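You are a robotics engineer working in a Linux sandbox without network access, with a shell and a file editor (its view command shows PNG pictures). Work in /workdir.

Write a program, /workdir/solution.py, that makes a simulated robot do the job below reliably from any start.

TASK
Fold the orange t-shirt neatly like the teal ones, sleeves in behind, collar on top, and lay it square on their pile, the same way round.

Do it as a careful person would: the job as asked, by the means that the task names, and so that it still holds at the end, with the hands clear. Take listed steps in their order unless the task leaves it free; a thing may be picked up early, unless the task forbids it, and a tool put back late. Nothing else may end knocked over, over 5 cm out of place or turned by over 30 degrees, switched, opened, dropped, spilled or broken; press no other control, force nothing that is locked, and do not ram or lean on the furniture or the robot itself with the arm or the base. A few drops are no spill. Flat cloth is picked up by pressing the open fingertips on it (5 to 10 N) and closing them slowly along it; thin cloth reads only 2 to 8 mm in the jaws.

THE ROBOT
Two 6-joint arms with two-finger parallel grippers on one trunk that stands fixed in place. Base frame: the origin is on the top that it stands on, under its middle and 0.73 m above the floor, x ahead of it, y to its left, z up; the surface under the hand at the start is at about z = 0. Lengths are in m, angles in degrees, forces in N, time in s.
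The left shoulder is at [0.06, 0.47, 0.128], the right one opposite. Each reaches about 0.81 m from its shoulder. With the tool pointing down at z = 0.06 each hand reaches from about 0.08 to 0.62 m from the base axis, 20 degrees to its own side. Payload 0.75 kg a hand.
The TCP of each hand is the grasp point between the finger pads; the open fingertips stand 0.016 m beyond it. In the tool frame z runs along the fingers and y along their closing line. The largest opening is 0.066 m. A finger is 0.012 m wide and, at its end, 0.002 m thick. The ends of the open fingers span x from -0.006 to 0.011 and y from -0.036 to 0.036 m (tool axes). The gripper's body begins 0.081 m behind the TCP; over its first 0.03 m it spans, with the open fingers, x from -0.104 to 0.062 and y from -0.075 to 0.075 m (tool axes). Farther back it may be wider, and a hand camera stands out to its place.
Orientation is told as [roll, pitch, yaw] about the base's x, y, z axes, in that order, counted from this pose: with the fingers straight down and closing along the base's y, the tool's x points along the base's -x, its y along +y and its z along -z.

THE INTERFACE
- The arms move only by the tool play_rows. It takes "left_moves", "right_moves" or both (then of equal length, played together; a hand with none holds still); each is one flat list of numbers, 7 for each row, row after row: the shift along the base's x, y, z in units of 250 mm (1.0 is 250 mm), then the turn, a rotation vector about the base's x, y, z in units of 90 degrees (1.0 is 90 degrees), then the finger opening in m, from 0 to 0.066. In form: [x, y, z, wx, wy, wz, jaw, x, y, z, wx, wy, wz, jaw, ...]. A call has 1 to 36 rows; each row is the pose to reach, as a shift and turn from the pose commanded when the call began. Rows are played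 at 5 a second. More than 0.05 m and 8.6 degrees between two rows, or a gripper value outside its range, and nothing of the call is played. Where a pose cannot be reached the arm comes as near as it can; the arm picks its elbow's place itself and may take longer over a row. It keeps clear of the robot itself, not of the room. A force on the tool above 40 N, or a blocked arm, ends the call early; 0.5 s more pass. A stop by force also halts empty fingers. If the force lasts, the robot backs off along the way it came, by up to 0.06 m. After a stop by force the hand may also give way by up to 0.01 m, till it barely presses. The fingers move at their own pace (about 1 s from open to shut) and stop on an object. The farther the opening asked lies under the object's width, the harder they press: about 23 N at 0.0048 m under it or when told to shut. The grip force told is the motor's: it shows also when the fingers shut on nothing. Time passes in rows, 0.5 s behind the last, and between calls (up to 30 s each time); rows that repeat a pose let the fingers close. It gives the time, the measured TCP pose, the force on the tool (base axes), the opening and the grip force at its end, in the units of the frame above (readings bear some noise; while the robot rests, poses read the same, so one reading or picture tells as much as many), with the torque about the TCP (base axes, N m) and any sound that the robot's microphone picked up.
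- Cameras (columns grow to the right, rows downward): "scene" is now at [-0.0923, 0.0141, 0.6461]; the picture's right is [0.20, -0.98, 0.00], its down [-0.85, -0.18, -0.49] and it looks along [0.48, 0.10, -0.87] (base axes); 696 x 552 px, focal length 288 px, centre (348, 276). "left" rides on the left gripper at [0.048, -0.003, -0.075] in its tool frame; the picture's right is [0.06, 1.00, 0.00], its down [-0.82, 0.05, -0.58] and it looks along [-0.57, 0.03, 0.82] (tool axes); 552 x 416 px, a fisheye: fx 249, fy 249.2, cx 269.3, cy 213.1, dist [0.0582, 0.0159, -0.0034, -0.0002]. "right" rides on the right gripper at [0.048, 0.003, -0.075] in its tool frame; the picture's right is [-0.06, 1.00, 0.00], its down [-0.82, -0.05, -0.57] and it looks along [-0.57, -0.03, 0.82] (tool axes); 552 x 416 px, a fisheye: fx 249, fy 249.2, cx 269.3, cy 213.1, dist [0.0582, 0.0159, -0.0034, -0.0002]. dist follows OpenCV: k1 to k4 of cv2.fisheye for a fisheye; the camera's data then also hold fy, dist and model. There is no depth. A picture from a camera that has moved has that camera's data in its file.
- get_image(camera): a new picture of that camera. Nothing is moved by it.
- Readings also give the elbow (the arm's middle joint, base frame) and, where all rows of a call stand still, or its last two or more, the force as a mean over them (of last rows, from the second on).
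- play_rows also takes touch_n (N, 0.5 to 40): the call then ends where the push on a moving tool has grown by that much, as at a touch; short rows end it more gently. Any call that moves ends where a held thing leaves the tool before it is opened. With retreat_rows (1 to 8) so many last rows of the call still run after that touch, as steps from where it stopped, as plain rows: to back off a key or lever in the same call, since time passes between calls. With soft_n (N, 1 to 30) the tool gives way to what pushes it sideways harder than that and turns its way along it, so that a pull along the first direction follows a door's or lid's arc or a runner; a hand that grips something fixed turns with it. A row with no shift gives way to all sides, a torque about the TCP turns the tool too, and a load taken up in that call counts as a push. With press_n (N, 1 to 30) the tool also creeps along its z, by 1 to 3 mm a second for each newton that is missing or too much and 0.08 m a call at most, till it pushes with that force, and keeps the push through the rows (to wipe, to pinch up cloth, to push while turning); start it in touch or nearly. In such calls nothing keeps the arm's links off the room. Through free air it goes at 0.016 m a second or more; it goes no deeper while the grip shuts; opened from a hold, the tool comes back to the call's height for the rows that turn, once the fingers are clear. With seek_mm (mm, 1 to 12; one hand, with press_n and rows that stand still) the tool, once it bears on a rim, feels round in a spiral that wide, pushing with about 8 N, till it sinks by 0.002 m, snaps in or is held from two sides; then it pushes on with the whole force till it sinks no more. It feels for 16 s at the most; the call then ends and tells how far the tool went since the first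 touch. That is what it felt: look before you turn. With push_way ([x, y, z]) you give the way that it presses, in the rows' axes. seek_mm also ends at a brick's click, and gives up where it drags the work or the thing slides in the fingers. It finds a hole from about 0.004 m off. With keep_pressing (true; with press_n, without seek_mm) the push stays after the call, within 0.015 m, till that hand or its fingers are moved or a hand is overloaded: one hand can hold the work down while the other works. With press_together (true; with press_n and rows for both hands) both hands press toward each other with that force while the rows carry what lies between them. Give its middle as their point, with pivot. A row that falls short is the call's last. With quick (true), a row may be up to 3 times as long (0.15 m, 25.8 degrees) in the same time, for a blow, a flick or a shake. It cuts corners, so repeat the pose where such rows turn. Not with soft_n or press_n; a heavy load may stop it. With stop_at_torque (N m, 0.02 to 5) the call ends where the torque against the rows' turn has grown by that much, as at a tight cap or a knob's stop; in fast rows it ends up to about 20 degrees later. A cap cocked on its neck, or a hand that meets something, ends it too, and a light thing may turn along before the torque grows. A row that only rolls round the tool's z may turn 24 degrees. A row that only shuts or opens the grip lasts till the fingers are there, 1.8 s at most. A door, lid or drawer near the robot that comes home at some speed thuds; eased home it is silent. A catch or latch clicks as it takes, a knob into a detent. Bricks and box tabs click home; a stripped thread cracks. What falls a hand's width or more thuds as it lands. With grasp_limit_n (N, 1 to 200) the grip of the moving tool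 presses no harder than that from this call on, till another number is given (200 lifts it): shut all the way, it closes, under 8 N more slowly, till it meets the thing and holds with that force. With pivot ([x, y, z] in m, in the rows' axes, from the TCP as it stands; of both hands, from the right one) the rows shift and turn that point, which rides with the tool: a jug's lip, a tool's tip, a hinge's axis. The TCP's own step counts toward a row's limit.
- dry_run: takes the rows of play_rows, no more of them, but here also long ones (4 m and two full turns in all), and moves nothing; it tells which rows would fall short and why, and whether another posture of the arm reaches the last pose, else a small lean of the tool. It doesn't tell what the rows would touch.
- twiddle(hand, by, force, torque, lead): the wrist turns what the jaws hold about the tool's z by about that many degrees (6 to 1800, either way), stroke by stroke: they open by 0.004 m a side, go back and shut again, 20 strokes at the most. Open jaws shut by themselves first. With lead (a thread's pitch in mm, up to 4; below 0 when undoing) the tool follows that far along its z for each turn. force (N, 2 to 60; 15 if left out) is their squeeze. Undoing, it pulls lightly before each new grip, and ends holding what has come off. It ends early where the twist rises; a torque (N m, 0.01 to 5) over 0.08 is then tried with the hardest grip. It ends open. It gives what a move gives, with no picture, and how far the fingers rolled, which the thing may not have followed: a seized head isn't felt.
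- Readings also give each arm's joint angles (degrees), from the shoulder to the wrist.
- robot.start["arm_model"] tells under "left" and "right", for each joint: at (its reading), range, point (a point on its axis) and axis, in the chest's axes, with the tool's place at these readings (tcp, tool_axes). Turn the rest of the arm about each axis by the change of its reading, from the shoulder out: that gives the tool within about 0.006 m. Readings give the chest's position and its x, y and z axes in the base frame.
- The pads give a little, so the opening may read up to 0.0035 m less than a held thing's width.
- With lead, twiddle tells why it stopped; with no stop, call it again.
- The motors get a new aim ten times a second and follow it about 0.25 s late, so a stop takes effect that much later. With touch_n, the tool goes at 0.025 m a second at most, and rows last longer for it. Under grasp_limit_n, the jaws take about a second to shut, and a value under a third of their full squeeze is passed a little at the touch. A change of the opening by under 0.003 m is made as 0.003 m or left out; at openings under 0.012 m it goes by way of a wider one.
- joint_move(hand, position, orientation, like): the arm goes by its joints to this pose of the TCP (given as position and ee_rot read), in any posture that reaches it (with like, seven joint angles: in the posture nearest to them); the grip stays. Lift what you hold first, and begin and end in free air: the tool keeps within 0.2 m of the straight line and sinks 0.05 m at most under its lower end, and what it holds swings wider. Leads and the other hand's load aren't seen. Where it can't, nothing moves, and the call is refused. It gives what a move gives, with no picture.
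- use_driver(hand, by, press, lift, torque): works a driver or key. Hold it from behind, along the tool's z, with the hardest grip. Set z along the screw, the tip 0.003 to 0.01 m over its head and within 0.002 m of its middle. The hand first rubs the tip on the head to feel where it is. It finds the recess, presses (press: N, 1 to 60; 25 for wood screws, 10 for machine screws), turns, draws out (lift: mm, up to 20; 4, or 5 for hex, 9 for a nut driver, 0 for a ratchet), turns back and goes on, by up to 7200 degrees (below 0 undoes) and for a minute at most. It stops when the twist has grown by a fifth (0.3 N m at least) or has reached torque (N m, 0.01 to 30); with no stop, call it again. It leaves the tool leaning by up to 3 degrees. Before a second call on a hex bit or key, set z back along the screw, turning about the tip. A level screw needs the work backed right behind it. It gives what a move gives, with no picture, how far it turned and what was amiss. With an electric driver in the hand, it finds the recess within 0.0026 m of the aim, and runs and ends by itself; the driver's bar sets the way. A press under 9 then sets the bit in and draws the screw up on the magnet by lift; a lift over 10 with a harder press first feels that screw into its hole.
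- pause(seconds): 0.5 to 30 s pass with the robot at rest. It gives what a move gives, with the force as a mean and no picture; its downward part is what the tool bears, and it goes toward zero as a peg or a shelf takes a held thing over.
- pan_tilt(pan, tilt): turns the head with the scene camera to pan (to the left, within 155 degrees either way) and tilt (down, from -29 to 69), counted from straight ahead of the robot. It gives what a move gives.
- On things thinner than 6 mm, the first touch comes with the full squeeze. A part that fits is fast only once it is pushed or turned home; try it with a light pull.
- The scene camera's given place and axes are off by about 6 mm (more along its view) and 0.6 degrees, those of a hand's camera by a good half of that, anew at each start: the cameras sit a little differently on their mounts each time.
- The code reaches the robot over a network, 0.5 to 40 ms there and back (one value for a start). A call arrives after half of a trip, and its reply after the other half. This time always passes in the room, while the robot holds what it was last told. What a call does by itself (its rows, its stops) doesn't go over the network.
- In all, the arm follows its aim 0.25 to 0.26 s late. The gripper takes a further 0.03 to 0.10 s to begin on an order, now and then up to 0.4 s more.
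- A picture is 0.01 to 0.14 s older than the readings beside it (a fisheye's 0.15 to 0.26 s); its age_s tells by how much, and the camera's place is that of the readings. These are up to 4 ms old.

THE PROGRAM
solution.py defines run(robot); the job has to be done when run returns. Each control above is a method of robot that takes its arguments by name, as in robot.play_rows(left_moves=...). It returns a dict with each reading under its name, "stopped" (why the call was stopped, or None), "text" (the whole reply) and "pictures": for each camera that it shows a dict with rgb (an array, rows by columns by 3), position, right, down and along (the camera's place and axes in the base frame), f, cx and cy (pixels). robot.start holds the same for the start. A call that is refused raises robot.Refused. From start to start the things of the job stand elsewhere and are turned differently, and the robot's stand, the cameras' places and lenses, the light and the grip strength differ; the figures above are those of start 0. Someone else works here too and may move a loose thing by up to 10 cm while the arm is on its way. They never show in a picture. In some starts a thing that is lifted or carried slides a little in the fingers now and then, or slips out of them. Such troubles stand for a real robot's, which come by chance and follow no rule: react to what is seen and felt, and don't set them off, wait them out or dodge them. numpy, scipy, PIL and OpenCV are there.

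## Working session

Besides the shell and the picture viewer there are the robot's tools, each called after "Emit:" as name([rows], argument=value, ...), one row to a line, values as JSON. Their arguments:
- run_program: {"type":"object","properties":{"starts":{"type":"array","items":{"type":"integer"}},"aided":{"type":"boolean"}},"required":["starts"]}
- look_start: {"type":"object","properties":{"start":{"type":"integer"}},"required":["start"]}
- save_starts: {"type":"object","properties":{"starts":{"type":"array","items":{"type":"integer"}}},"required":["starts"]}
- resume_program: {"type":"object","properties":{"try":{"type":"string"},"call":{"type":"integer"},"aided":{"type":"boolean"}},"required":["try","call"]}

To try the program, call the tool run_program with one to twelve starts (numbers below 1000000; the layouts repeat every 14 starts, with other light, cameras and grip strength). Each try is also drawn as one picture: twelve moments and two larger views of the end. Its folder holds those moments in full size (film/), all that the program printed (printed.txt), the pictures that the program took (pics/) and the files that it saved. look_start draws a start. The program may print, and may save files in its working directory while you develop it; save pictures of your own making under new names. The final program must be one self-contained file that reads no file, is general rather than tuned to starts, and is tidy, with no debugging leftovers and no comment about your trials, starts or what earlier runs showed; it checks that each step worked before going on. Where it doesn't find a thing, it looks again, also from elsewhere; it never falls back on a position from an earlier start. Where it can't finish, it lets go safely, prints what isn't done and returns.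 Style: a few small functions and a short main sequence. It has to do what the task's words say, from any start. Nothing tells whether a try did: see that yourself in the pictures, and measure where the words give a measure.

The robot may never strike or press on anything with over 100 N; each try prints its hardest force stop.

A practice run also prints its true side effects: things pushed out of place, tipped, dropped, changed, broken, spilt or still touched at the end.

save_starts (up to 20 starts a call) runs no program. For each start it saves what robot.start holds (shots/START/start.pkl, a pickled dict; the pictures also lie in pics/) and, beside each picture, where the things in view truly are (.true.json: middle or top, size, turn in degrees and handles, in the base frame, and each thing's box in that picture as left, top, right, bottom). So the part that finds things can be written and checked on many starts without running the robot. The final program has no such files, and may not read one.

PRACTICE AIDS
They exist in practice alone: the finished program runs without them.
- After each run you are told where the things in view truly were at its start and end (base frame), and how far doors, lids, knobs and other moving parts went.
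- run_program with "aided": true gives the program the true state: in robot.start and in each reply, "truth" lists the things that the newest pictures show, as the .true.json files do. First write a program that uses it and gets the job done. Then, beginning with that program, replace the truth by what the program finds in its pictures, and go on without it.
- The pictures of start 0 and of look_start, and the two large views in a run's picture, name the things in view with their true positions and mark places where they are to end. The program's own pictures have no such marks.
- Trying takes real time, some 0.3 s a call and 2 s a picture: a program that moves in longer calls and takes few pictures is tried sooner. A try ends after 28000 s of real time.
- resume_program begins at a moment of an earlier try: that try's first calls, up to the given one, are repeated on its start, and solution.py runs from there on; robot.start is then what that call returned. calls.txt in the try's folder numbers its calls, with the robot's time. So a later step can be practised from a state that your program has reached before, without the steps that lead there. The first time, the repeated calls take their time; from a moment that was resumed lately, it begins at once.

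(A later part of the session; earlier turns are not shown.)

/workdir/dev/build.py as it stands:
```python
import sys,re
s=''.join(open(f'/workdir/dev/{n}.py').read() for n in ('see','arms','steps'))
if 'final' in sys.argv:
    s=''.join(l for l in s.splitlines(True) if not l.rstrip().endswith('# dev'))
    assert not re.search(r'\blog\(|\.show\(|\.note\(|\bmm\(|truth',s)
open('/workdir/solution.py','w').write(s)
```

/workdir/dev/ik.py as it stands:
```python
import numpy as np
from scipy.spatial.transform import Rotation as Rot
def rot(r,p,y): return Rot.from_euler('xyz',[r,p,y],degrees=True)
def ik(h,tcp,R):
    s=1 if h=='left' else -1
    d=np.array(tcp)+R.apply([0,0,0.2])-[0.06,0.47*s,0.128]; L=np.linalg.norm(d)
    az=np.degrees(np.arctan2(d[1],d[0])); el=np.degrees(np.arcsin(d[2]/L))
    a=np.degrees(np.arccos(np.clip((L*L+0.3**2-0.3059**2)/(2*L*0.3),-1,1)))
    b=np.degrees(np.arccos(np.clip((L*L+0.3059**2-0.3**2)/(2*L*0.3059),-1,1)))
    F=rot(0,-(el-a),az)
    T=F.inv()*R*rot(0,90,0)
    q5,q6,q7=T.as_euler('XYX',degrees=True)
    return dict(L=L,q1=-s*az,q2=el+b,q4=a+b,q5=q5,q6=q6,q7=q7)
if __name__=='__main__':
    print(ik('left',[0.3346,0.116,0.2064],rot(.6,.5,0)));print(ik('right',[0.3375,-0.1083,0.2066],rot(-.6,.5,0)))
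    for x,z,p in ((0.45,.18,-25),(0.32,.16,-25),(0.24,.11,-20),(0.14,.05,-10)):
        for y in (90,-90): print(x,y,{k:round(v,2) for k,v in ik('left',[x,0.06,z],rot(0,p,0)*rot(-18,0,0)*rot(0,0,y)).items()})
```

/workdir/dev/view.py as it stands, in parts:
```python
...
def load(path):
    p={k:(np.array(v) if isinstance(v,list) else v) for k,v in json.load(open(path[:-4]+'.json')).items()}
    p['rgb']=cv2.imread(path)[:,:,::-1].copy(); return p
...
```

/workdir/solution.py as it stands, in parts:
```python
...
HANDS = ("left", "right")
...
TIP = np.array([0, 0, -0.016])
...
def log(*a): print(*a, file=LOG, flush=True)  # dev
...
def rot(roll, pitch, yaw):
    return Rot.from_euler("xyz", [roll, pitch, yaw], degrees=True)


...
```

View /tmp/a.png

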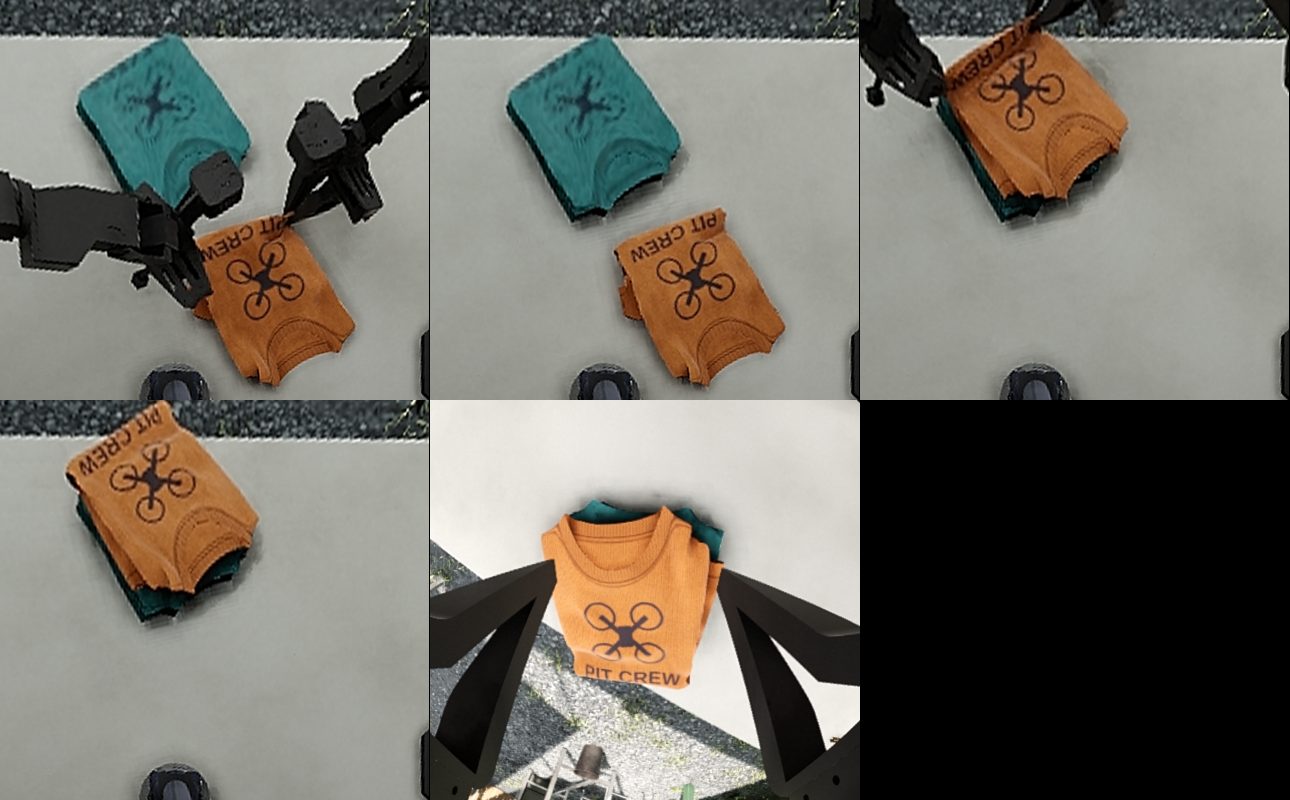

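```bash
cd /workdir && python3 dev/build.py && python3 - <<'E'
import json
plan={131:('fold_side',0,4,'right'),132:('fold_side',0,7,'left'),133:('fold_side',1,14,'left'),134:('fold_half',0,3,'left'),135:('fold_half',0,9,'right'),136:('fold_half',0,19,'left'),
      137:('lay_on_pile',1,2,'left'),138:('lay_on_pile',1,6,'right'),139:('lay_on_pile',1,9,'left')}
table={str(json.load(open(f'runs/033_start{s}/pics/000_scene.json'))['position']):v for s,v in plan.items()}
open('solution.py','a').write('''

PLAN=%r
class Slippery:
    def __init__(s, robot):
        s.r=robot; s.start=robot.start; s.Refused=robot.Refused; s.count=0; s.arms=None
        s.plan=PLAN.get(str([round(float(x),4) for x in robot.start['pictures']['scene']['position']])); print('plan',s.plan)
    def get_image(s,**k): return s.r.get_image(**k)
    def pan_tilt(s,**k): return s.r.pan_tilt(**k)
    def play_rows(s,**k):
        import sys,traceback
        names=[f.name for f in traceback.extract_stack()]
        if s.plan and s.plan[0] in names and 'pinch' not in names and len(k)==2 and all(m[6]==0 for m in k.values()):
            s.count+=1
            if s.count==s.plan[1]+1:
                _,_,row,hand=s.plan; s.plan=None
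                M={h:np.array(k[h+'_moves']).reshape(-1,7) for h in HANDS}; log('INJECT',row,'of',len(M[hand]))
                M={h:np.vstack([m[:row]]+[m[row-1:row]]*3) for h,m in M.items()}; M[hand][row-1:,6]=0.025
                st=s.r.play_rows(**{h+'_moves':m.ravel().tolist() for h,m in M.items()})
                arms=sys._getframe(1).f_locals['self']; part=sys._getframe(1).f_locals['part']; fix={}
                for h in HANDS:
                    p,r,_=part[h][row-1]; r2=rot(*st[h+'_ee_rot'])
                    fix[h+'_moves']=[*map(float,(st[h+'_position']-(p-r.apply(TIP)))/0.25),*map(float,(r2*r.inv()).as_rotvec()/(np.pi/2)),float(M[h][-1,6])]
                s.r.play_rows(**fix)
                return {**st,'stopped':'injected: the held thing left the tool'}
        return s.r.play_rows(**k)
plain=run
def run(robot): plain(Slippery(robot))
'''%table)
E
timeout 500 python3 dev/fake.py 2 2>&1 | cut -c1-330 | tail -3
```

```text
plan None
The shirt lies folded on the pile
2 130
```

Emit:
run_program(starts=[131,132,133,134,135,136,137,138,139,141,142,144], aided=true)

```text
start 131: the program ran to its end; ended at 304 s after 198 calls; force stops 1, the hardest at 44 N; side effects: crew pile was pushed out of place; crew pile was pushed out of place; crew shirt is still touched; picture: runs/035_start131/film.png
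truly, at the start (base frame, m): orange t-shirt middle [0.291, 0.0, 0.002], its own corners (two of the hem, then the upper outer ends) [[0.054, 0.159, 0.002], [0.065, -0.174, 0.002], [0.415, -0.248, 0.003], [0.397, 0.256, 0.003]], the middle of its top edge [0.494, 0.007, 0.002], 100% lying open; folded teal t-shirt middle [0.33, 0.392, 0.031], turned 101.0 degrees; folded teal t-shirt middle [0.331, 0.382, 0.01], turned 99.0 degrees
truly, at the end (base frame, m): orange t-shirt middle [0.101, -0.049, 0.017], its own corners (two of the hem, then the upper outer ends) [[0.19, -0.106, 0.006], [0.105, -0.063, 0.002], [0.019, -0.065, 0.006], [0.171, -0.134, 0.001]], the middle of its top edge [0.035, -0.138, 0.002], 25% lying open; folded teal t-shirt middle [0.352, 0.336, 0.022], turned 100.0 degrees; folded teal t-shirt middle [0.311, 0.477, 0.01], turned 100.0 degrees
plan ('fold_side', 0, 4, 'right')
trouble fold_side injected: the held thing left the tool
trouble fold_side out of reach
trouble turn_packet out of reach
trouble turn_packet out of reach
trouble turn_packet stopped in row 6 (right hand): the force on the tool passed its limit at 44 N (the readings are from after the stop); the commanded pose is now the measured one
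trouble turn_packet out of reach
trouble turn_packet out of reach
Not done: Turn the folded shirt the way round that the pile lies (out of reach)
Not done: the shirt is not on the pile

start 132: the program ran to its end; ended at 198 s after 142 calls; force stops 0; side effects: crew pile was pushed out of place; crew shirt is still touched; picture: runs/035_start132/film.png
truly, at the start (base frame, m): orange t-shirt middle [0.291, 0.0, 0.002], its own corners (two of the hem, then the upper outer ends) [[0.054, 0.159, 0.002], [0.065, -0.174, 0.002], [0.415, -0.248, 0.003], [0.397, 0.256, 0.003]], the middle of its top edge [0.494, 0.007, 0.002], 100% lying open; folded teal t-shirt middle [0.298, 0.426, 0.031], turned 104.0 degrees; folded teal t-shirt middle [0.299, 0.417, 0.01], turned 101.0 degrees
truly, at the end (base frame, m): orange t-shirt middle [0.249, 0.451, 0.029], its own corners (two of the hem, then the upper outer ends) [[0.265, 0.446, 0.06], [0.234, 0.369, 0.007], [0.23, 0.412, 0.058], [0.419, 0.532, 0.03]], the middle of its top edge [0.258, 0.389, 0.066], 22% lying open; folded teal t-shirt middle [0.354, 0.348, 0.01], turned 109.0 degrees; folded teal t-shirt middle [0.344, 0.441, 0.031], turned 125.0 degrees
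plan ('fold_side', 0, 7, 'left')
trouble fold_side injected: the held thing left the tool
trouble fold_side the fingers did not get hold of the cloth
Not done: the pile is not quite back in its place
Not done: the shirt is on the pile, but not neat and square

start 133: the program ran to its end; ended at 162 s after 110 calls; force stops 0; side effects: none; picture: runs/035_start133/film.png
truly, at the start (base frame, m): orange t-shirt middle [0.291, 0.0, 0.002], its own corners (two of the hem, then the upper outer ends) [[0.054, 0.159, 0.002], [0.065, -0.174, 0.002], [0.415, -0.248, 0.003], [0.397, 0.256, 0.003]], the middle of its top edge [0.494, 0.007, 0.002], 100% lying open; folded teal t-shirt middle [0.286, 0.418, 0.031], turned 90.0 degrees; folded teal t-shirt middle [0.287, 0.416, 0.01], turned 88.0 degrees
truly, at the end (base frame, m): orange t-shirt middle [0.317, 0.41, 0.059], its own corners (two of the hem, then the upper outer ends) [[0.217, 0.39, 0.051], [0.244, 0.404, 0.048], [0.276, 0.378, 0.072], [0.288, 0.434, 0.06]], the middle of its top edge [0.208, 0.424, 0.043], 24% lying open; folded teal t-shirt middle [0.319, 0.419, 0.031], turned 87.0 degrees; folded teal t-shirt middle [0.31, 0.421, 0.01], turned 87.0 degrees
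plan ('fold_side', 1, 14, 'left')
trouble fold_side injected: the held thing left the tool
The shirt lies folded on the pile

start 134: the program ran to its end; ended at 164 s after 115 calls; force stops 0; side effects: none; picture: runs/035_start134/film.png
truly, at the start (base frame, m): orange t-shirt middle [0.291, 0.0, 0.002], its own corners (two of the hem, then the upper outer ends) [[0.054, 0.159, 0.002], [0.065, -0.174, 0.002], [0.415, -0.248, 0.003], [0.397, 0.256, 0.003]], the middle of its top edge [0.494, 0.007, 0.002], 100% lying open; folded teal t-shirt middle [0.354, 0.435, 0.031], turned 86.0 degrees; folded teal t-shirt middle [0.355, 0.435, 0.01], turned 84.0 degrees
truly, at the end (base frame, m): orange t-shirt middle [0.39, 0.425, 0.053], its own corners (two of the hem, then the upper outer ends) [[0.309, 0.398, 0.051], [0.311, 0.475, 0.05], [0.329, 0.404, 0.054], [0.358, 0.438, 0.059]], the middle of its top edge [0.27, 0.434, 0.043], 30% lying open; folded teal t-shirt middle [0.365, 0.434, 0.031], turned 82.0 degrees; folded teal t-shirt middle [0.364, 0.435, 0.01], turned 83.0 degrees
plan ('fold_half', 0, 3, 'left')
trouble fold_half injected: the held thing left the tool
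The shirt lies folded on the pile

start 135: the program ran to its end; ended at 282 s after 222 calls; force stops 0; side effects: crew pile was pushed out of place; picture: runs/035_start135/film.png
truly, at the start (base frame, m): orange t-shirt middle [0.291, 0.0, 0.002], its own corners (two of the hem, then the upper outer ends) [[0.054, 0.159, 0.002], [0.065, -0.174, 0.002], [0.415, -0.248, 0.003], [0.397, 0.256, 0.003]], the middle of its top edge [0.494, 0.007, 0.002], 100% lying open; folded teal t-shirt middle [0.312, 0.388, 0.031], turned 84.0 degrees; folded teal t-shirt middle [0.314, 0.391, 0.01], turned 81.0 degrees
truly, at the end (base frame, m): orange t-shirt middle [0.315, 0.047, 0.035], its own corners (two of the hem, then the upper outer ends) [[0.438, 0.011, 0.043], [0.47, 0.091, 0.047], [0.23, 0.011, 0.005], [0.216, 0.103, 0.001]], the middle of its top edge [0.139, 0.017, 0.002], 42% lying open; folded teal t-shirt middle [0.38, 0.037, 0.031], turned 99.0 degrees; folded teal t-shirt middle [0.378, 0.034, 0.01], turned 100.0 degrees
plan ('fold_half', 0, 9, 'right')
trouble fold_half injected: the held thing left the tool
trouble lay_on_pile the fingers did not get hold of the cloth
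trouble lay_on_pile the fingers did not get hold of the cloth
trouble lay_on_pile the fingers did not get hold of the cloth
trouble lay_on_pile the right hand cannot reach [0.58 0.09 0.07]
trouble lay_on_pile the fingers did not get hold of the cloth
Not done: Draw the folded shirt onto the pile (the fingers did not get hold of the cloth)
trouble return_pile no teal shirt is to be seen
trouble return_pile no teal shirt is to be seen
trouble return_pile no teal shirt is to be seen
trouble return_pile no teal shirt is to be seen
trouble return_pile no teal shirt is to be seen
Not done: Slide the pile back to its place (no teal shirt is to be seen)
Not done: the shirt is not on the pile

start 136: the program ran to its end; ended at 156 s after 109 calls; force stops 0; side effects: none; picture: runs/035_start136/film.png
truly, at the start (base frame, m): orange t-shirt middle [0.291, 0.0, 0.002], its own corners (two of the hem, then the upper outer ends) [[0.054, 0.159, 0.002], [0.065, -0.174, 0.002], [0.415, -0.248, 0.003], [0.397, 0.256, 0.003]], the middle of its top edge [0.494, 0.007, 0.002], 100% lying open; folded teal t-shirt middle [0.342, 0.417, 0.031], turned 98.0 degrees; folded teal t-shirt middle [0.342, 0.409, 0.01], turned 95.0 degrees
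truly, at the end (base frame, m): orange t-shirt middle [0.358, 0.418, 0.055], its own corners (two of the hem, then the upper outer ends) [[0.28, 0.369, 0.051], [0.271, 0.416, 0.051], [0.303, 0.37, 0.055], [0.341, 0.372, 0.051]], the middle of its top edge [0.243, 0.408, 0.043], 27% lying open; folded teal t-shirt middle [0.348, 0.42, 0.031], turned 95.0 degrees; folded teal t-shirt middle [0.342, 0.412, 0.01], turned 96.0 degrees
plan ('fold_half', 0, 19, 'left')
trouble fold_half injected: the held thing left the tool
The shirt lies folded on the pile

start 137: the program ran to its end; ended at 285 s after 220 calls; force stops 0; side effects: crew shirt is still touched; picture: runs/035_start137/film.png
truly, at the start (base frame, m): orange t-shirt middle [0.291, 0.0, 0.002], its own corners (two of the hem, then the upper outer ends) [[0.054, 0.159, 0.002], [0.065, -0.174, 0.002], [0.415, -0.248, 0.003], [0.397, 0.256, 0.003]], the middle of its top edge [0.494, 0.007, 0.002], 100% lying open; folded teal t-shirt middle [0.365, 0.432, 0.031], turned 73.0 degrees; folded teal t-shirt middle [0.366, 0.427, 0.01], turned 70.0 degrees
truly, at the end (base frame, m): orange t-shirt middle [0.14, -0.088, 0.015], its own corners (two of the hem, then the upper outer ends) [[0.138, -0.132, 0.001], [0.136, -0.085, 0.002], [0.103, -0.13, 0.022], [0.089, -0.04, 0.012]], the middle of its top edge [0.041, -0.07, 0.002], 25% lying open; folded teal t-shirt middle [0.392, 0.44, 0.031], turned 73.0 degrees; folded teal t-shirt middle [0.354, 0.439, 0.01], turned 64.0 degrees
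plan ('lay_on_pile', 1, 2, 'left')
trouble lay_on_pile injected: the held thing left the tool
trouble lay_on_pile the fingers did not get hold of the cloth
trouble lay_on_pile the fingers did not get hold of the cloth
trouble lay_on_pile the fingers did not get hold of the cloth
trouble lay_on_pile the fingers did not get hold of the cloth
Not done: Draw the folded shirt onto the pile (the fingers did not get hold of the cloth)
Not done: the shirt is not on the pile

start 138: the program ran to its end; ended at 165 s after 117 calls; force stops 0; side effects: none; picture: runs/035_start138/film.png
truly, at the start (base frame, m): orange t-shirt middle [0.291, 0.0, 0.002], its own corners (two of the hem, then the upper outer ends) [[0.054, 0.159, 0.002], [0.065, -0.174, 0.002], [0.415, -0.248, 0.003], [0.397, 0.256, 0.003]], the middle of its top edge [0.494, 0.007, 0.002], 100% lying open; folded teal t-shirt middle [0.311, 0.4, 0.031], turned 72.0 degrees; folded teal t-shirt middle [0.313, 0.395, 0.01], turned 70.0 degrees
truly, at the end (base frame, m): orange t-shirt middle [0.325, 0.385, 0.053], its own corners (two of the hem, then the upper outer ends) [[0.219, 0.407, 0.052], [0.237, 0.46, 0.052], [0.282, 0.343, 0.055], [0.324, 0.405, 0.059]], the middle of its top edge [0.23, 0.424, 0.05], 27% lying open; folded teal t-shirt middle [0.326, 0.39, 0.031], turned 68.0 degrees; folded teal t-shirt middle [0.326, 0.388, 0.01], turned 68.0 degrees
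plan ('lay_on_pile', 1, 6, 'right')
trouble lay_on_pile injected: the held thing left the tool
The shirt lies folded on the pile

start 139: the program ran to its end; ended at 169 s after 113 calls; force stops 0; side effects: none; picture: runs/035_start139/film.png
truly, at the start (base frame, m): orange t-shirt middle [0.291, 0.0, 0.002], its own corners (two of the hem, then the upper outer ends) [[0.054, 0.159, 0.002], [0.065, -0.174, 0.002], [0.415, -0.248, 0.003], [0.397, 0.256, 0.003]], the middle of its top edge [0.494, 0.007, 0.002], 100% lying open; folded teal t-shirt middle [0.356, 0.444, 0.031], turned 73.0 degrees; folded teal t-shirt middle [0.358, 0.44, 0.01], turned 70.0 degrees
truly, at the end (base frame, m): orange t-shirt middle [0.378, 0.437, 0.053], its own corners (two of the hem, then the upper outer ends) [[0.271, 0.454, 0.051], [0.293, 0.513, 0.052], [0.334, 0.423, 0.055], [0.362, 0.493, 0.05]], the middle of its top edge [0.289, 0.485, 0.048], 27% lying open; folded teal t-shirt middle [0.383, 0.443, 0.031], turned 63.0 degrees; folded teal t-shirt middle [0.384, 0.437, 0.01], turned 66.0 degrees
plan ('lay_on_pile', 1, 9, 'left')
trouble lay_on_pile injected: the held thing left the tool
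The shirt lies folded on the pile

start 141: the program ran to its end; ended at 155 s after 102 calls; force stops 0; side effects: none; picture: runs/035_start141/film.png
truly, at the start (base frame, m): orange t-shirt middle [0.291, 0.0, 0.002], its own corners (two of the hem, then the upper outer ends) [[0.054, 0.159, 0.002], [0.065, -0.174, 0.002], [0.415, -0.248, 0.003], [0.397, 0.256, 0.003]], the middle of its top edge [0.494, 0.007, 0.002], 100% lying open; folded teal t-shirt middle [0.305, 0.4, 0.031], turned 111.0 degrees; folded teal t-shirt middle [0.307, 0.396, 0.01], turned 108.0 degrees
truly, at the end (base frame, m): orange t-shirt middle [0.35, 0.409, 0.053], its own corners (two of the hem, then the upper outer ends) [[0.261, 0.362, 0.05], [0.252, 0.451, 0.05], [0.332, 0.37, 0.054], [0.295, 0.452, 0.051]], the middle of its top edge [0.237, 0.388, 0.043], 28% lying open; folded teal t-shirt middle [0.335, 0.41, 0.031], turned 99.0 degrees; folded teal t-shirt middle [0.336, 0.403, 0.01], turned 100.0 degrees
plan None
The shirt lies folded on the pile

start 142: the program ran to its end; ended at 155 s after 108 calls; force stops 0; side effects: none; picture: runs/035_start142/film.png
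truly, at the start (base frame, m): orange t-shirt middle [0.291, 0.0, 0.002], its own corners (two of the hem, then the upper outer ends) [[0.054, 0.159, 0.002], [0.065, -0.174, 0.002], [0.415, -0.248, 0.003], [0.397, 0.256, 0.003]], the middle of its top edge [0.494, 0.007, 0.002], 100% lying open; folded teal t-shirt middle [0.283, 0.381, 0.031], turned 84.0 degrees; folded teal t-shirt middle [0.285, 0.383, 0.01], turned 81.0 degrees
truly, at the end (base frame, m): orange t-shirt middle [0.31, 0.382, 0.052], its own corners (two of the hem, then the upper outer ends) [[0.209, 0.363, 0.051], [0.226, 0.425, 0.051], [0.25, 0.367, 0.053], [0.261, 0.429, 0.051]], the middle of its top edge [0.2, 0.381, 0.046], 28% lying open; folded teal t-shirt middle [0.296, 0.383, 0.031], turned 81.0 degrees; folded teal t-shirt middle [0.293, 0.386, 0.01], turned 83.0 degrees
plan None
The shirt lies folded on the pile

start 144: the program ran to its end; ended at 158 s after 101 calls; force stops 0; side effects: none; picture: runs/035_start144/film.png
truly, at the start (base frame, m): orange t-shirt middle [0.291, -0.1, 0.002], its own corners (two of the hem, then the upper outer ends) [[0.054, 0.059, 0.002], [0.065, -0.274, 0.002], [0.415, -0.348, 0.003], [0.397, 0.156, 0.003]], the middle of its top edge [0.494, -0.093, 0.002], 100% lying open; folded teal t-shirt middle [0.268, 0.3, 0.031], turned 113.0 degrees; folded teal t-shirt middle [0.271, 0.298, 0.01], turned 110.0 degrees
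truly, at the end (base frame, m): orange t-shirt middle [0.287, 0.305, 0.052], its own corners (two of the hem, then the upper outer ends) [[0.222, 0.223, 0.052], [0.191, 0.283, 0.052], [0.258, 0.292, 0.051], [0.233, 0.317, 0.052]], the middle of its top edge [0.18, 0.275, 0.049], 29% lying open; folded teal t-shirt middle [0.272, 0.304, 0.031], turned 108.0 degrees; folded teal t-shirt middle [0.277, 0.303, 0.01], turned 109.0 degrees; clothes peg middle [0.39, 0.56, 0.005], turned 110.0 degrees; clothes peg middle [0.31, 0.58, 0.005], turned 55.0 degrees; clothes peg middle [0.22, 0.56, 0.005], turned 165.0 degrees
plan None
The shirt lies folded on the pile
```

```bash
cd /workdir && ls && ls dev && wc -l dev/see.py dev/arms.py dev/steps.py solution.py && cat dev/build.py
```

```text
dev
log.txt
pics
runs
shots
solution.py
start0
arms.py
arms_014.py
arms_016.py
arms_018.py
arms_020.py
arms_023.py
arms_033.py
build.py
cal.py
close.py
e1.py
e2.py
e3.py
e4.py
e5.py
e6.py
e7.py
end024.txt
ev.py
fake.py
fin.py
final_024.py
ik.py
inject.py
lib0.py
lib1.py
piles.py
prof.py
see.py
see_014.py
see_016.py
see_018.py
see_020.py
see_023.py
see_033.py
see_print.py
side.py
stages.py
steps.py
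steps_012.py
steps_014.py
steps_015.py
steps_016.py
steps_018.py
steps_020.py
steps_023.py
steps_033.py
strips.py
sub.py
t1.py
t10.py
t11.py
t12.py
t13.py
t14.py
t15.py
t16.py
t17.py
t18.py
t19.py
t2.py
t20.py
t21.py
t22.py
t23.py
t24.py
t25.py
t26.py
t27.py
t28.py
t29.py
t3.py
t30.py
t4.py
t5.py
t6.py
t7.py
t8.py
t9.py
u1.py
u2.py
u3.py
u4.py
u5.py
u6.py
view.py
  247 dev/see.py
  180 dev/arms.py
  272 dev/steps.py
  727 solution.py
 1426 total
import sys,re
s=''.join(open(f'/workdir/dev/{n}.py').read() for n in ('see','arms','steps'))
if 'final' in sys.argv:
    s=''.join(l for l in s.splitlines(True) if not l.rstrip().endswith('# dev'))
    assert not re.search(r'\blog\(|\.show\(|\.note\(|\bmm\(|truth',s)
open('/workdir/solution.py','w').write(s)
```

```bash
cd /workdir && cat dev/steps.py
```

```text
# ---------------------------------------------------------------- steps
# Each step looks first and returns True if its work is done; otherwise it works on it.

WORK = Frame([0.38, 0.0], 30)
WAITING = (-0.3, 0, 0)
GRIP = 0.049
Push = namedtuple("Push", "lean first_height last_height")
PUSH_BARE = Push(8, 0.005, 0.005)
PUSH_LOADED = {"left": Push(16, 0.016, 0.008), "right": Push(20, 0.012, 0.012)}


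def survey(arms, job):
    """Measure the pile and the shirt"""
    arms.park()
    pile, shirt = arms.find(PILE), arms.find(FLAT)
    arms.note('home', pile)  # dev
    if collar_ahead(pile) > 0.006 or collar_ahead(shirt) < -0.006:
        raise Trouble("the collars do not point the way that this method needs")
    right, left = sides(shirt.frame.local(shirt.points), 0.03 - shirt.length / 2, 0.2 - shirt.length / 2)
    job.length, job.width, job.body = pile.length, pile.width - 0.009, left - right
    return True


def fold_line(shirt, job, side):
    """The frame along one side's fold from the hem on; it tapers so that the lower half stays hidden."""
    top = 0.2 - shirt.length / 2 if side > 0 else shirt.length / 2 - 0.08
    other, own = sides(shirt.frame.local(shirt.points), 0.03 - shirt.length / 2, top)[::side]
    flap = (job.body - job.width) / 2
    by_other, by_own = other + side * (job.width + (flap if side > 0 else 0)), own - side * flap
    v = (by_other + by_own) / 2 if abs(by_other - by_own) < 0.025 else by_other
    taper = 0.009
    return shirt.frame.moved(-shirt.length / 2, v - side * taper, side * np.degrees(taper / (shirt.length - 0.065)))


def fold_side(arms, job, side):
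    """Fold a side and its sleeve in behind"""
    shirt = arms.find(FLAT)
    line = fold_line(shirt, job, side)
    arms.note('side' if (side * line.local(shirt.points)[:, 1]).max() > 0.035 else 'sidedone', shirt); log('  beyond', mm((side * line.local(shirt.points)[:, 1]).max()))  # dev
    if (side * line.local(shirt.points)[:, 1]).max() < 0.035:
        return True
    far, near = HANDS[::side]

    def pose(out, z, jaw=0, roll=0, taut=0.004):
        heading = rot(0, 0, line.yaw)
        leaning = heading * rot(-side * roll, 0, 0) * rot(0, -35, 0)
        return {far: (line.point(shirt.length - 0.065 + taut, side * out, z), leaning, jaw),
                near: (line.point(0.05 - taut, side * out, z), heading * rot(0, 15, 0), jaw)}

    hover = pose(0, 0.062, 0.048, taut=0)
    aside = {far: lifted(hover, 0.048)[far], near: (line.point(0.07, -side * 0.21, 0.11), *hover[near][1:])}
    arms.go(aside, hover)
    views = arms.align(shirt, HANDS)
    if far in views:
        wanted = side * (HALF_NECK - job.width / 2)
        log('  collar tip', mm(wanted - collar_tip(views[far], line, wanted)))  # dev
        arms.error[far][:2] += line.axes[:, 1] * np.clip(wanted - collar_tip(views[far], line, wanted), -0.022, 0.022)
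    arms.pinch(pose(0, -0.007, 0.048, taut=0), 0.0026)
    drag = max(0.025, 0.11 - line.point(shirt.length / 2, 0)[1]) if side > 0 else 0.025
    swing = [(-0.02, 0.035, 0), (-0.085, 0.135, 7), (-0.135, 0.178, 10), (-0.09, 0.125, 10),
             (-0.045, 0.06, 7), (-0.005, 0.025, 0), (drag, 0.015, 0)]
    arms.carry(*[pose(out, z, roll=roll) for out, z, roll in swing], step=0.028)
    arms.show('down')  # dev
    arms.go(pose(drag, 0.015, 0.03))
    arms.park(pose(drag - 0.015, 0.08, 0.03), lifted(aside, 0.03))


def abreast(frame, u, z, jaw=0, pitch=0, half=GRIP):
    """Both hands side by side across the frame, leaning apart and closing along its length."""
    return {h: (frame.point(u, s * half, z), rot(0, pitch, frame.yaw) * rot(-s * 33, 0, 0) * rot(0, 0, -s * 90), jaw)
            for h, s in SIDE.items()}


def fold_half(arms, job):
    """Fold the lower half in behind"""
    strip = arms.find(STRIP)
    arms.note('strip' if strip.length > 0.3 else 'halfdone', strip)  # dev
    if strip.length < job.length + 0.08:
        return True
    ridge = strip.frame.moved(strip.length / 2 - job.length - 0.004, 0)
    arms.go(abreast(ridge, 0, 0.13, 0.05, half=0.11), abreast(ridge, 0, 0.055, 0.05, half=0.06))
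    for hand, view in arms.align(strip, HANDS).items():
        shift = print_shift(strip.picture, view, ridge.point(0.03, SIDE[hand] * 0.03, 0.008))
        arms.error[hand][:2] += ridge.axes[:, 0] * (shift @ ridge.axes[:, 0])
    arms.pinch(abreast(ridge, 0, -0.002, 0.05), 0.0045)
    end, high = 0.14 - ridge.origin[0], 0.137
    swing = [(0.03, 0.06, 0), (0.16, high - 0.02, -5), (0.2, high, -10), (end + 0.13, high, -10),
             (end + 0.06, 0.085, -5), (end + 0.015, 0.04, 0), (end, 0.022, 0)]
    arms.carry(*[abreast(ridge, u, z, pitch=pitch) for u, z, pitch in swing], step=0.03)
    arms.show('down')  # dev
    arms.go(abreast(ridge, end, 0.022, 0.03))
    arms.park(abreast(ridge, end + 0.02, 0.1, 0.03), abreast(ridge, end + 0.13, 0.17, 0.04, half=0.12))


def find_packet(arms, job):
    """The folded shirt on the table, heading from its collar to its fold."""
    packet = arms.find(PACKET, job.heading)
    frame, length, width = packet[3:]
    if width > length + 0.01:
        frame, length, width = box(packet.points, frame.yaw + 90)
    packet = packet._replace(frame=frame, length=length, width=width)
    if collar_ahead(packet) > 0.004 * np.cos(np.radians(frame.yaw - job.heading)):
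        packet = packet._replace(frame=frame.moved(0, 0, 180))
    job.heading = packet.frame.yaw
    return packet


def turn_packet(arms, job):
    """Turn the folded shirt the way round that the pile lies"""
    packet, goal = find_packet(arms, job), job.pile.moved(*WAITING)
    arms.note('packet', packet); log('  twist', mm(goal.offset(packet.frame)))  # dev
    u, v, _ = goal.offset(packet.frame)
    turn = wrap(goal.yaw - packet.frame.yaw)
    if abs(turn) < 10 and -0.05 < u < 0.015 and abs(v) < 0.03:
        return True
    about = abs(turn) > 110
    turn = 1.03 * (turn % 360 if about else turn)
    first = -45 if about else np.clip(packet.frame.yaw, -45, 45)
    via = np.array([0.26, -0.17]) if about else (packet.frame.origin + goal.origin) / 2

    def pose(t, z):
        place = (1 - t) ** 2 * packet.frame.origin + 2 * t * (1 - t) * via + t ** 2 * goal.origin
        return {"right": (np.r_[place, z], rot(0, 0, first + t * turn), 0.066)}

    arms.go(pose(0, 0.14), pose(0, 0.07))
    arms.align(packet, ["right"])
    z = arms.press(pose(0, 0.0))["right"][0][2]
    arms.go(*[pose(t, z) for t in np.linspace(0, 1, 9 if about else 4)[1:]], step=0.02, spin=7.6)
    arms.show('turned', ["right"])  # dev
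    job.heading = goal.yaw
    arms.park(pose(1, 0.08), pose(0.75, 0.15))


def push_pile(arms, job, hand, sight, frames):
    """Pushes the pile sideways through the frames with both fingertips against its side."""
    _, span, bend = frames[0].offset(frames[-1])
    way, steer = np.sign(span), np.clip(0.006 * np.radians(bend) / span, -0.02, 0.02)
    lean, *heights = PUSH_LOADED[hand] if sight.thing == LAID else PUSH_BARE
    heights = np.linspace(*heights, len(frames))
    log('  push', hand, 'u', mm([steer, steer]), 'yaws', [round(f.yaw) for f in frames], 'from', mm(frames[0].origin), 'goal', mm(frames[-1].origin))  # dev

    def pose(i, back, z):
        frame, v = frames[i], -way * (0.084 + back)
        u = next((u for u in np.arange(steer, 0.1, 0.002)
                  if np.hypot(*(frame.point(u, v) - SHOULDER[hand])[:2]) > 0.198), 0.1)
        turn = reachable(hand, frame.point(u, v), rot(way * lean, 0, frame.yaw) * rot(0, 0, way * 90))
        return {hand: (frame.point(u, v, z + 0.033 * abs(turn.apply([0, 1, 0])[2])), turn, 0.066)}

    arms.go(pose(0, 0.04, 0.16), pose(0, 0.04, 0.09))
    arms.align(sight, [hand])
    job.home = job.home or frames[0]
    arms.go(pose(0, 0.04, 0.02), pose(0, 0.04, 0.0), step=0.024)
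    arms.show('low', [hand])  # dev
    arms.go(pose(0, 0.03, heights[0]), *[pose(i, 0, z) for i, z in enumerate(heights)], step=0.021)
    arms.show('pushed', [hand])  # dev
    arms.park(pose(-1, 0.025, 0.02), pose(-1, 0.04, 0.14))


def fetch_pile(arms, job):
    """Slide the pile to where both hands reach it"""
    pile = arms.find(PILE, 15)
    arms.note('push' if abs(pile.frame.offset(WORK)[1]) > 0.04 else 'work', pile)  # dev
    if abs(pile.frame.offset(WORK)[1]) < 0.04:
        job.pile = pile.frame
        return True
    push_pile(arms, job, "left", pile, route(pile.frame, WORK, 13))


def pinch_fold(arms, packet, floor):
    """Takes the folded shirt by its fold with both hands; gives the frame of that grip."""
    uv = packet.frame.local(packet.points)
    edge = np.mean([uv[np.abs(uv[:, 1] - v) < 0.008, 0].max(initial=0.08) for v in (GRIP, -GRIP)]) - 0.002
    fold = packet.frame.moved(edge, sides(uv, edge - 0.055, edge - 0.02).mean())
    arms.go(abreast(fold, 0, 0.15, 0.066, half=0.11), abreast(fold, 0, floor + 0.072, 0.066, half=0.065))
    arms.align(packet, HANDS)
    arms.pinch(abreast(fold, 0, floor + 0.002, 0.066), 0.0045)
    return fold


def lay_on_pile(arms, job):
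    """Draw the folded shirt onto the pile"""
    pile = job.pile
    laid = arms.find(LAID, pile.yaw)
    if pile.offset(laid.frame)[0] > -0.025:
        arms.note('laid', laid); log('  laid', mm(job.pile.offset(laid.frame)))  # dev
        arms.go({"left": (job.pile.point(-0.11, 0, 0.2), rot(0, 0, job.pile.yaw), 0.066)}); arms.picture("left"); arms.park()  # dev
        job.laid = laid
        return True
    packet = arms.find(PACKET, pile.yaw)
    arms.note('staged', packet)  # dev
    floor = PILE_TOP if pile.local(packet.points)[:, 0].max() > -0.14 else 0.0
    fold = pinch_fold(arms, laid if floor else packet, floor)

    def pose(frame, u, z, jaw=0):
        return abreast(frame, u, z, jaw, pitch=0 if frame is fold else 5)

    high, low, grip = 0.115, PILE_TOP + 0.025, pile.moved(job.length / 2 - 0.035, -0.005)
    ahead = [pose(grip, u, z) for u, z in ((-0.2, high), (-0.1, high), (-0.055, high), (-0.025, (high + low) / 2))
             if u > grip.local(fold.origin)[0] + 0.02]
    arms.carry(pose(fold, -0.004, floor + 0.05), pose(fold, 0.01, floor + 0.08), step=0.025)
    arms.go(*ahead, pose(grip, 0, low), step=0.025)
    arms.show('laid')  # dev
    for goal in (-0.009, 0.003):
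        held = arms.find(LAID, pile.yaw); arms.note('held', held); log('  offset', mm(pile.offset(midline(held))))  # dev
        seen = np.clip(pile.offset(midline(arms.find(LAID, pile.yaw))), [goal - 0.045, -0.025, -10], [goal, 0.015, 10])
        grip = pile.moved(goal, -0.003).moved(*pile.moved(*seen).offset(grip))
        arms.go(pose(grip, 0, low), step=0.012)
    arms.go(pose(grip, 0, low - 0.005), pose(grip, 0, low - 0.005, 0.035))
    arms.park(pose(grip, 0.01, low + 0.055, 0.035), abreast(pile, 0, 0.19, 0.04, half=0.12))


def return_pile(arms, job):
    """Slide the pile back to its place"""
    sight = arms.find(LAID if job.laid else PILE, 15)
    pile = sight.frame
    if job.laid:
        pile = pile.moved(*np.clip(job.laid.frame.offset(job.pile), [-0.02, -0.02, -8], [0.02, 0.02, 8]))
    collar_to_base = np.linalg.norm((job.home.point(-0.125, HALF_NECK) - SHOULDER["left"])[:2])
    home = job.home.moved(np.clip(0.125 - collar_to_base, 0, 0.016), 0)
    arms.note('end' if abs(pile.offset(home)[1]) < 0.02 or np.hypot(*pile.offset(job.home)[:2]) < 0.033 else 'back' if pile.origin[1] < 0.09 else 'mid', sight); log('  home', mm(pile.offset(job.home)), 'clearance', mm(job.home.offset(home)[0]))  # dev
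    if abs(pile.offset(home)[1]) < 0.02 or np.hypot(*pile.offset(job.home)[:2]) < 0.033:
        if (np.abs(pile.offset(job.home)) > [0.045, 0.045, 25]).any():
            print("Not done: the pile is not quite back in its place")
        return True
    if pile.origin[1] < 0.09:
        frames = route(pile, home, 17)
        push_pile(arms, job, "right", sight, frames[:1 + int(np.argmin([abs(f.origin[1] - 0.17) for f in frames]))])
    else:
        push_pile(arms, job, "left", sight, route(pile, home, 9))


def achieve(arms, job, step, *args):
    """Repeats a step till it finds its work done; says so where it gives up."""
    why = "it did not come out right"
    for _ in range(5):
        try:
            if step(arms, job, *args):
                return True
        except (Trouble, arms.robot.Refused) as trouble:
            log('TROUBLE', step.__name__, trouble); print('trouble', step.__name__, trouble)  # dev
            why = trouble
            arms.let_go()
    print(f"Not done: {step.__doc__} ({why})")
    return False


def report(job):
    """Says whether the shirt was seen to lie neat and square on the pile."""
    if not job.laid:
        print("Not done: the shirt is not on the pile")
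        return
    misses = [*job.pile.offset(job.laid.frame), job.laid.length - job.length - 0.02, job.laid.width - job.width - 0.015]
    if (np.abs(misses) < [0.025, 0.025, 10, 0.025, 0.025]).all():
        print("The shirt lies folded on the pile")
    else:
        print("Not done: the shirt is on the pile, but not neat and square")


def run(robot):
    arms = Arms(robot)
    job = SimpleNamespace(pile=WORK, heading=180, home=None, laid=None)
    log(0, 0, 0, 0, 0, 0.172, 0.009)  # dev
    steps = [(survey,), (fold_side, 1), (fold_side, -1), (fold_half,), (turn_packet,),
             (fetch_pile,), (turn_packet,), (lay_on_pile,)]
    for step in steps:
        if not achieve(arms, job, *step):
            break
    if job.home:
        achieve(arms, job, return_pile)
    report(job)
```

```bash
cd /workdir && cat dev/arms.py
```

```text
# ---------------------------------------------------------------- arms

def reachable(hand, tip, turn):
    """The given turn of the hand, leaned outward as little as the arm's length needs."""
    axis = np.cross([0, 0, -1.0], tip - SHOULDER[hand])
    for lean in np.radians(np.arange(0, 70, 0.5)):
        leaned = Rot.from_rotvec(axis / np.linalg.norm(axis) * lean) * turn
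        wrist = tip + leaned.apply([0, 0, 0.216]) - SHOULDER[hand]
        span = np.linalg.norm(wrist)
        rise = np.arcsin(wrist[2] / span) - np.arccos(min(span / 0.606, 1))
        forearm = np.r_[wrist[:2] / np.hypot(*wrist[:2]) * np.cos(rise), np.sin(rise)]
        if span < 0.594 and forearm @ leaned.apply([0, 0, -1]) > np.cos(np.radians(120)):
            return leaned
    raise Trouble(f"the {hand} hand cannot reach {np.round(tip, 2)}")


def lifted(pose, dz, jaw=None):
    return {h: (p + [0, 0, dz], r, j if jaw is None else jaw) for h, (p, r, j) in pose.items()}


class Arms:
    """Moves the hands through poses: by hand, the fingertips' place in the scene camera's map, turn and opening."""

    def __init__(self, robot):
        self.robot, self.state, self.view = robot, robot.start, None
        self.error = {h: np.zeros(3) for h in HANDS}
        self.aim = {h: self.read(h) for h in HANDS}

    def read(self, hand):
        turn = rot(*self.state[hand + "_ee_rot"])
        return self.state[hand + "_position"] + turn.apply(TIP), turn, self.gap(hand)

    def gap(self, hand):
        return self.state[hand + "_finger_gap"]

    def picture(self, camera):
        self.seen = self.robot.get_image(camera=camera); self.shots = getattr(self, 'shots', 0) + (camera == 'scene'); return self.seen["pictures"][camera]  # dev
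        return self.robot.get_image(camera=camera)["pictures"][camera]

    def show(s, tag, hs=HANDS):  # dev
        for h in hs: r = s.state; log(f"{tag} t={r['t']} {h[0]} tip={mm(s.read(h)[0])} aim={mm(s.aim[h][0])} rot={r[h+'_ee_rot']} F={r[h+'_ft_force']} gap={r[h+'_finger_gap']} gf={r[h+'_grasp_force']}")  # dev
    def note(s, tag, sight=None):  # dev
        if sight: log('see', tag, sight.thing[0], s.state['t'], mm(sight.frame.origin), round(sight.frame.yaw, 1), mm(sight[4:]), 'fill', round(area(sight.points) / sight.length / sight.width, 3), 'collar', mm(collar_ahead(sight)))  # dev
        for t in s.seen.get('truth', []):  # dev
            if 'orange' in t['name']: log('   truth orange', mm(t['centre']), 'corners', mm(t['corners']), 'own', mm(t['own_corners']), 'neck', mm(t['neck']), 'top', t['top_z'])  # dev
            elif 'teal' in t['name']: log('   truth teal', mm(t['centre']), t['yaw'])  # dev
        log('   pic', tag, s.shots)  # dev
    def find(self, thing, near=0):
        """Looks for the thing, if need be with the head turned elsewhere; `near` is its expected heading."""
        for view in VIEWS:
            if view != self.view:
                self.robot.pan_tilt(pan=view[0], tilt=view[1])
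                self.view = view
            pic = self.picture("scene")
            points = outline(pic, thing)
            if area(points) > 0.022:
                return Sight(thing, pic, points, *box(points, near))
        raise Trouble(f"no {thing.colour} shirt is to be seen")

    def align(self, sight, hands):
        """Checks that the thing still lies as seen, and measures the hovering hands' error against it."""
        now, contour = outline(self.picture("scene"), sight.thing), sight.points.astype("f4")
        astray = sum(cv2.pointPolygonTest(contour, tuple(p), True) < -0.012 for p in now.tolist())
        fits = {hand: match_view(self.picture(hand), self.read(hand)[0], sight) for hand in hands}
        log('  astray', astray, len(now), [h for h in hands if not fits[h]] and 'ALIGN FAILED')  # dev
        if astray > (0.15 if all(fits.values()) else 0.05) * len(now):
            raise Trouble("the shirt has been moved")
        views = {}
        for hand in filter(fits.get, hands):
            self.error[hand][:2], views[hand] = fits[hand]
        return views

    def rows(self, hand, path):
        tip, turn, _ = self.aim[hand]
        tcp = tip - turn.apply(TIP)
        return [float(x) for p, r, jaw in path for x in
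                (*(p - r.apply(TIP) - tcp) / 0.25, *(r * turn.inv()).as_rotvec() / (np.pi / 2), np.clip(jaw, 0, 0.066))]

    def play(self, paths):
        """Plays the paths row by row. After a stop, both hands are commanded from where they stand."""
        for first in range(0, max(map(len, paths.values())), 36):
            part = {h: path[first:first + 36] for h, path in paths.items()}
            self.state = self.robot.play_rows(**{h + "_moves": self.rows(h, p) for h, p in part.items()})
            self.aim.update({h: p[-1] for h, p in part.items()})
            cut = self.state["stopped"] or ("out of reach" if "out of reach" in self.state["text"] else None)
            ex = [l for l in self.state["text"].split('\n') if not l.startswith(('left_','right_','chest','head','t:','stops so')) and 'joints allow' not in l]  # dev
            if ex or cut: log('   !!', self.state['t'], cut, ex)  # dev
            if cut:
                for hand in HANDS if self.state["stopped"] else part:
                    self.aim[hand] = (*self.read(hand)[:2], self.aim[hand][2])
                raise Trouble(cut)

    @staticmethod
    def between(first, last, step, spin):
        """Paths from one pose to another in even rows."""
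        turns = {h: (last[h][1] * first[h][1].inv()).as_rotvec() for h in last}
        count = max(max(np.linalg.norm(last[h][0] - first[h][0]) / step,
                        np.degrees(np.linalg.norm(turns[h])) / spin) for h in last)

        def blend(hand, t):
            (p0, turn, jaw0), (p1, _, jaw1) = first[hand], last[hand]
            return (1 - t) * p0 + t * p1, Rot.from_rotvec(t * turns[hand]) * turn, (1 - t) * jaw0 + t * jaw1

        return {h: [blend(h, t) for t in np.linspace(0, 1, int(count) + 2)[1:]] for h in last}

    def go(self, *poses, step=0.047, spin=8.3):
        paths, last = {h: [] for h in poses[0]}, self.aim
        for pose in poses:
            goal = {h: (p - self.error[h], reachable(h, p - self.error[h], r), jaw) for h, (p, r, jaw) in pose.items()}
            for h, path in self.between(last, goal, step, spin).items():
                paths[h] += path
            last = goal
        self.play(paths)

    def press(self, pose, force=12):
        """Sets the open fingertips down and corrects the depth till they bear with about that force."""
        self.go(*[lifted(pose, dz) for dz in (0.06, 0.022, 0.006, 0)], step=0.017)
        for _ in range(4):
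            self.show('press', pose)  # dev
            excess = {h: self.state[h + "_ft_force"][2] - force for h in pose}
            if all(-3 < e < 6 for e in excess.values()):
                break
            pose = {h: (p + [0, 0, np.clip(excess[h] / 900, -0.008, 0.006)], r, j) for h, (p, r, j) in pose.items()}
            self.go(pose)
        return pose

    def shut(self, hands):
        """Closes the fingers slowly along the cloth and eases the pressure as they meet."""
        openings = np.arange(self.aim[hands[0]][2] - 0.007, 0.0135, -0.007)
        plan = [(-0.0012 * (1 - i % 2), jaw) for i, jaw in enumerate(openings)] + [(0.0015 * i, 0) for i in range(1, 6)]
        self.play({h: [(self.aim[h][0] + [0, 0, dz], self.aim[h][1], jaw) for dz, jaw in plan] for h in hands})

    def pinch(self, pose, thickness):
        """Pinches the cloth with each hand; where the jaws hold less than that thickness, again a bit farther in."""
        for attempt in range(3):
            if attempt:
                for hand, (_, turn, _) in pose.items():
                    self.error[hand][:2] -= turn.apply([0, 0, -0.012])[:2]
                self.go(*[lifted(pose, 0.03)] * 3, step=0.02)
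            self.press(pose)
            if thickness > 0.004: log('   pic press', self.state['t'], list(pose)); [self.picture(h) for h in pose]  # dev
            self.shut(list(pose))
            self.show('shut', pose)  # dev
            pose = {h: pose[h] for h in pose if not thickness <= self.gap(h) < 0.02}
            if not pose:
                return
        if min(map(self.gap, pose)) < thickness / 2:
            raise Trouble("the fingers did not get hold of the cloth")

    def carry(self, *poses, step):
        """Carries pinched cloth through the poses; if it slips from a hand, lays it back where it was taken."""
        taken = {h: (p + self.error[h] + [0, 0, 0.015], r, 0) for h, (p, r, _) in self.aim.items()}
        try:
            self.go(*poses, step=step)
        except Trouble:
            self.go(taken, step=step)
            raise

    def park(self, *via):
        """Takes the hands up and aside, out of the scene camera's view of the table."""
        hands = via[0] if via else HANDS
        self.go(*via, {h: (np.array([0.38, 0.25 * SIDE[h], 0.21]), rot(0, 0, 0), 0.05) for h in hands})

    def let_go(self):
        """Lowers what the hands hold, opens them and withdraws them upward."""
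        def at(hand, z, jaw, unwind=0.0):
            tip, turn, _ = self.read(hand)
            yaw = SIDE[hand] * (wrap(SIDE[hand] * turn.as_euler("xyz", degrees=True)[2] + 55) - 55)
            return np.r_[tip[:2] + self.error[hand][:2], z(tip[2])], rot(0, 0, -unwind * yaw) * turn, jaw

        holding = [h for h in HANDS if self.gap(h) < 0.02]
        try:
            if holding:
                down = {h: at(h, lambda z: min(z, 0.07), 0) for h in holding}
                self.go(down, *[lifted(down, 0, 0.035)] * 2, step=0.03)
            self.park(*[{h: at(h, lambda z: max(z, 0.15), 0.04, unwind) for h in HANDS} for unwind in (0, 0.4)])
        except (Trouble, self.robot.Refused) as trouble:
            print("The hands could not withdraw:", trouble)
```

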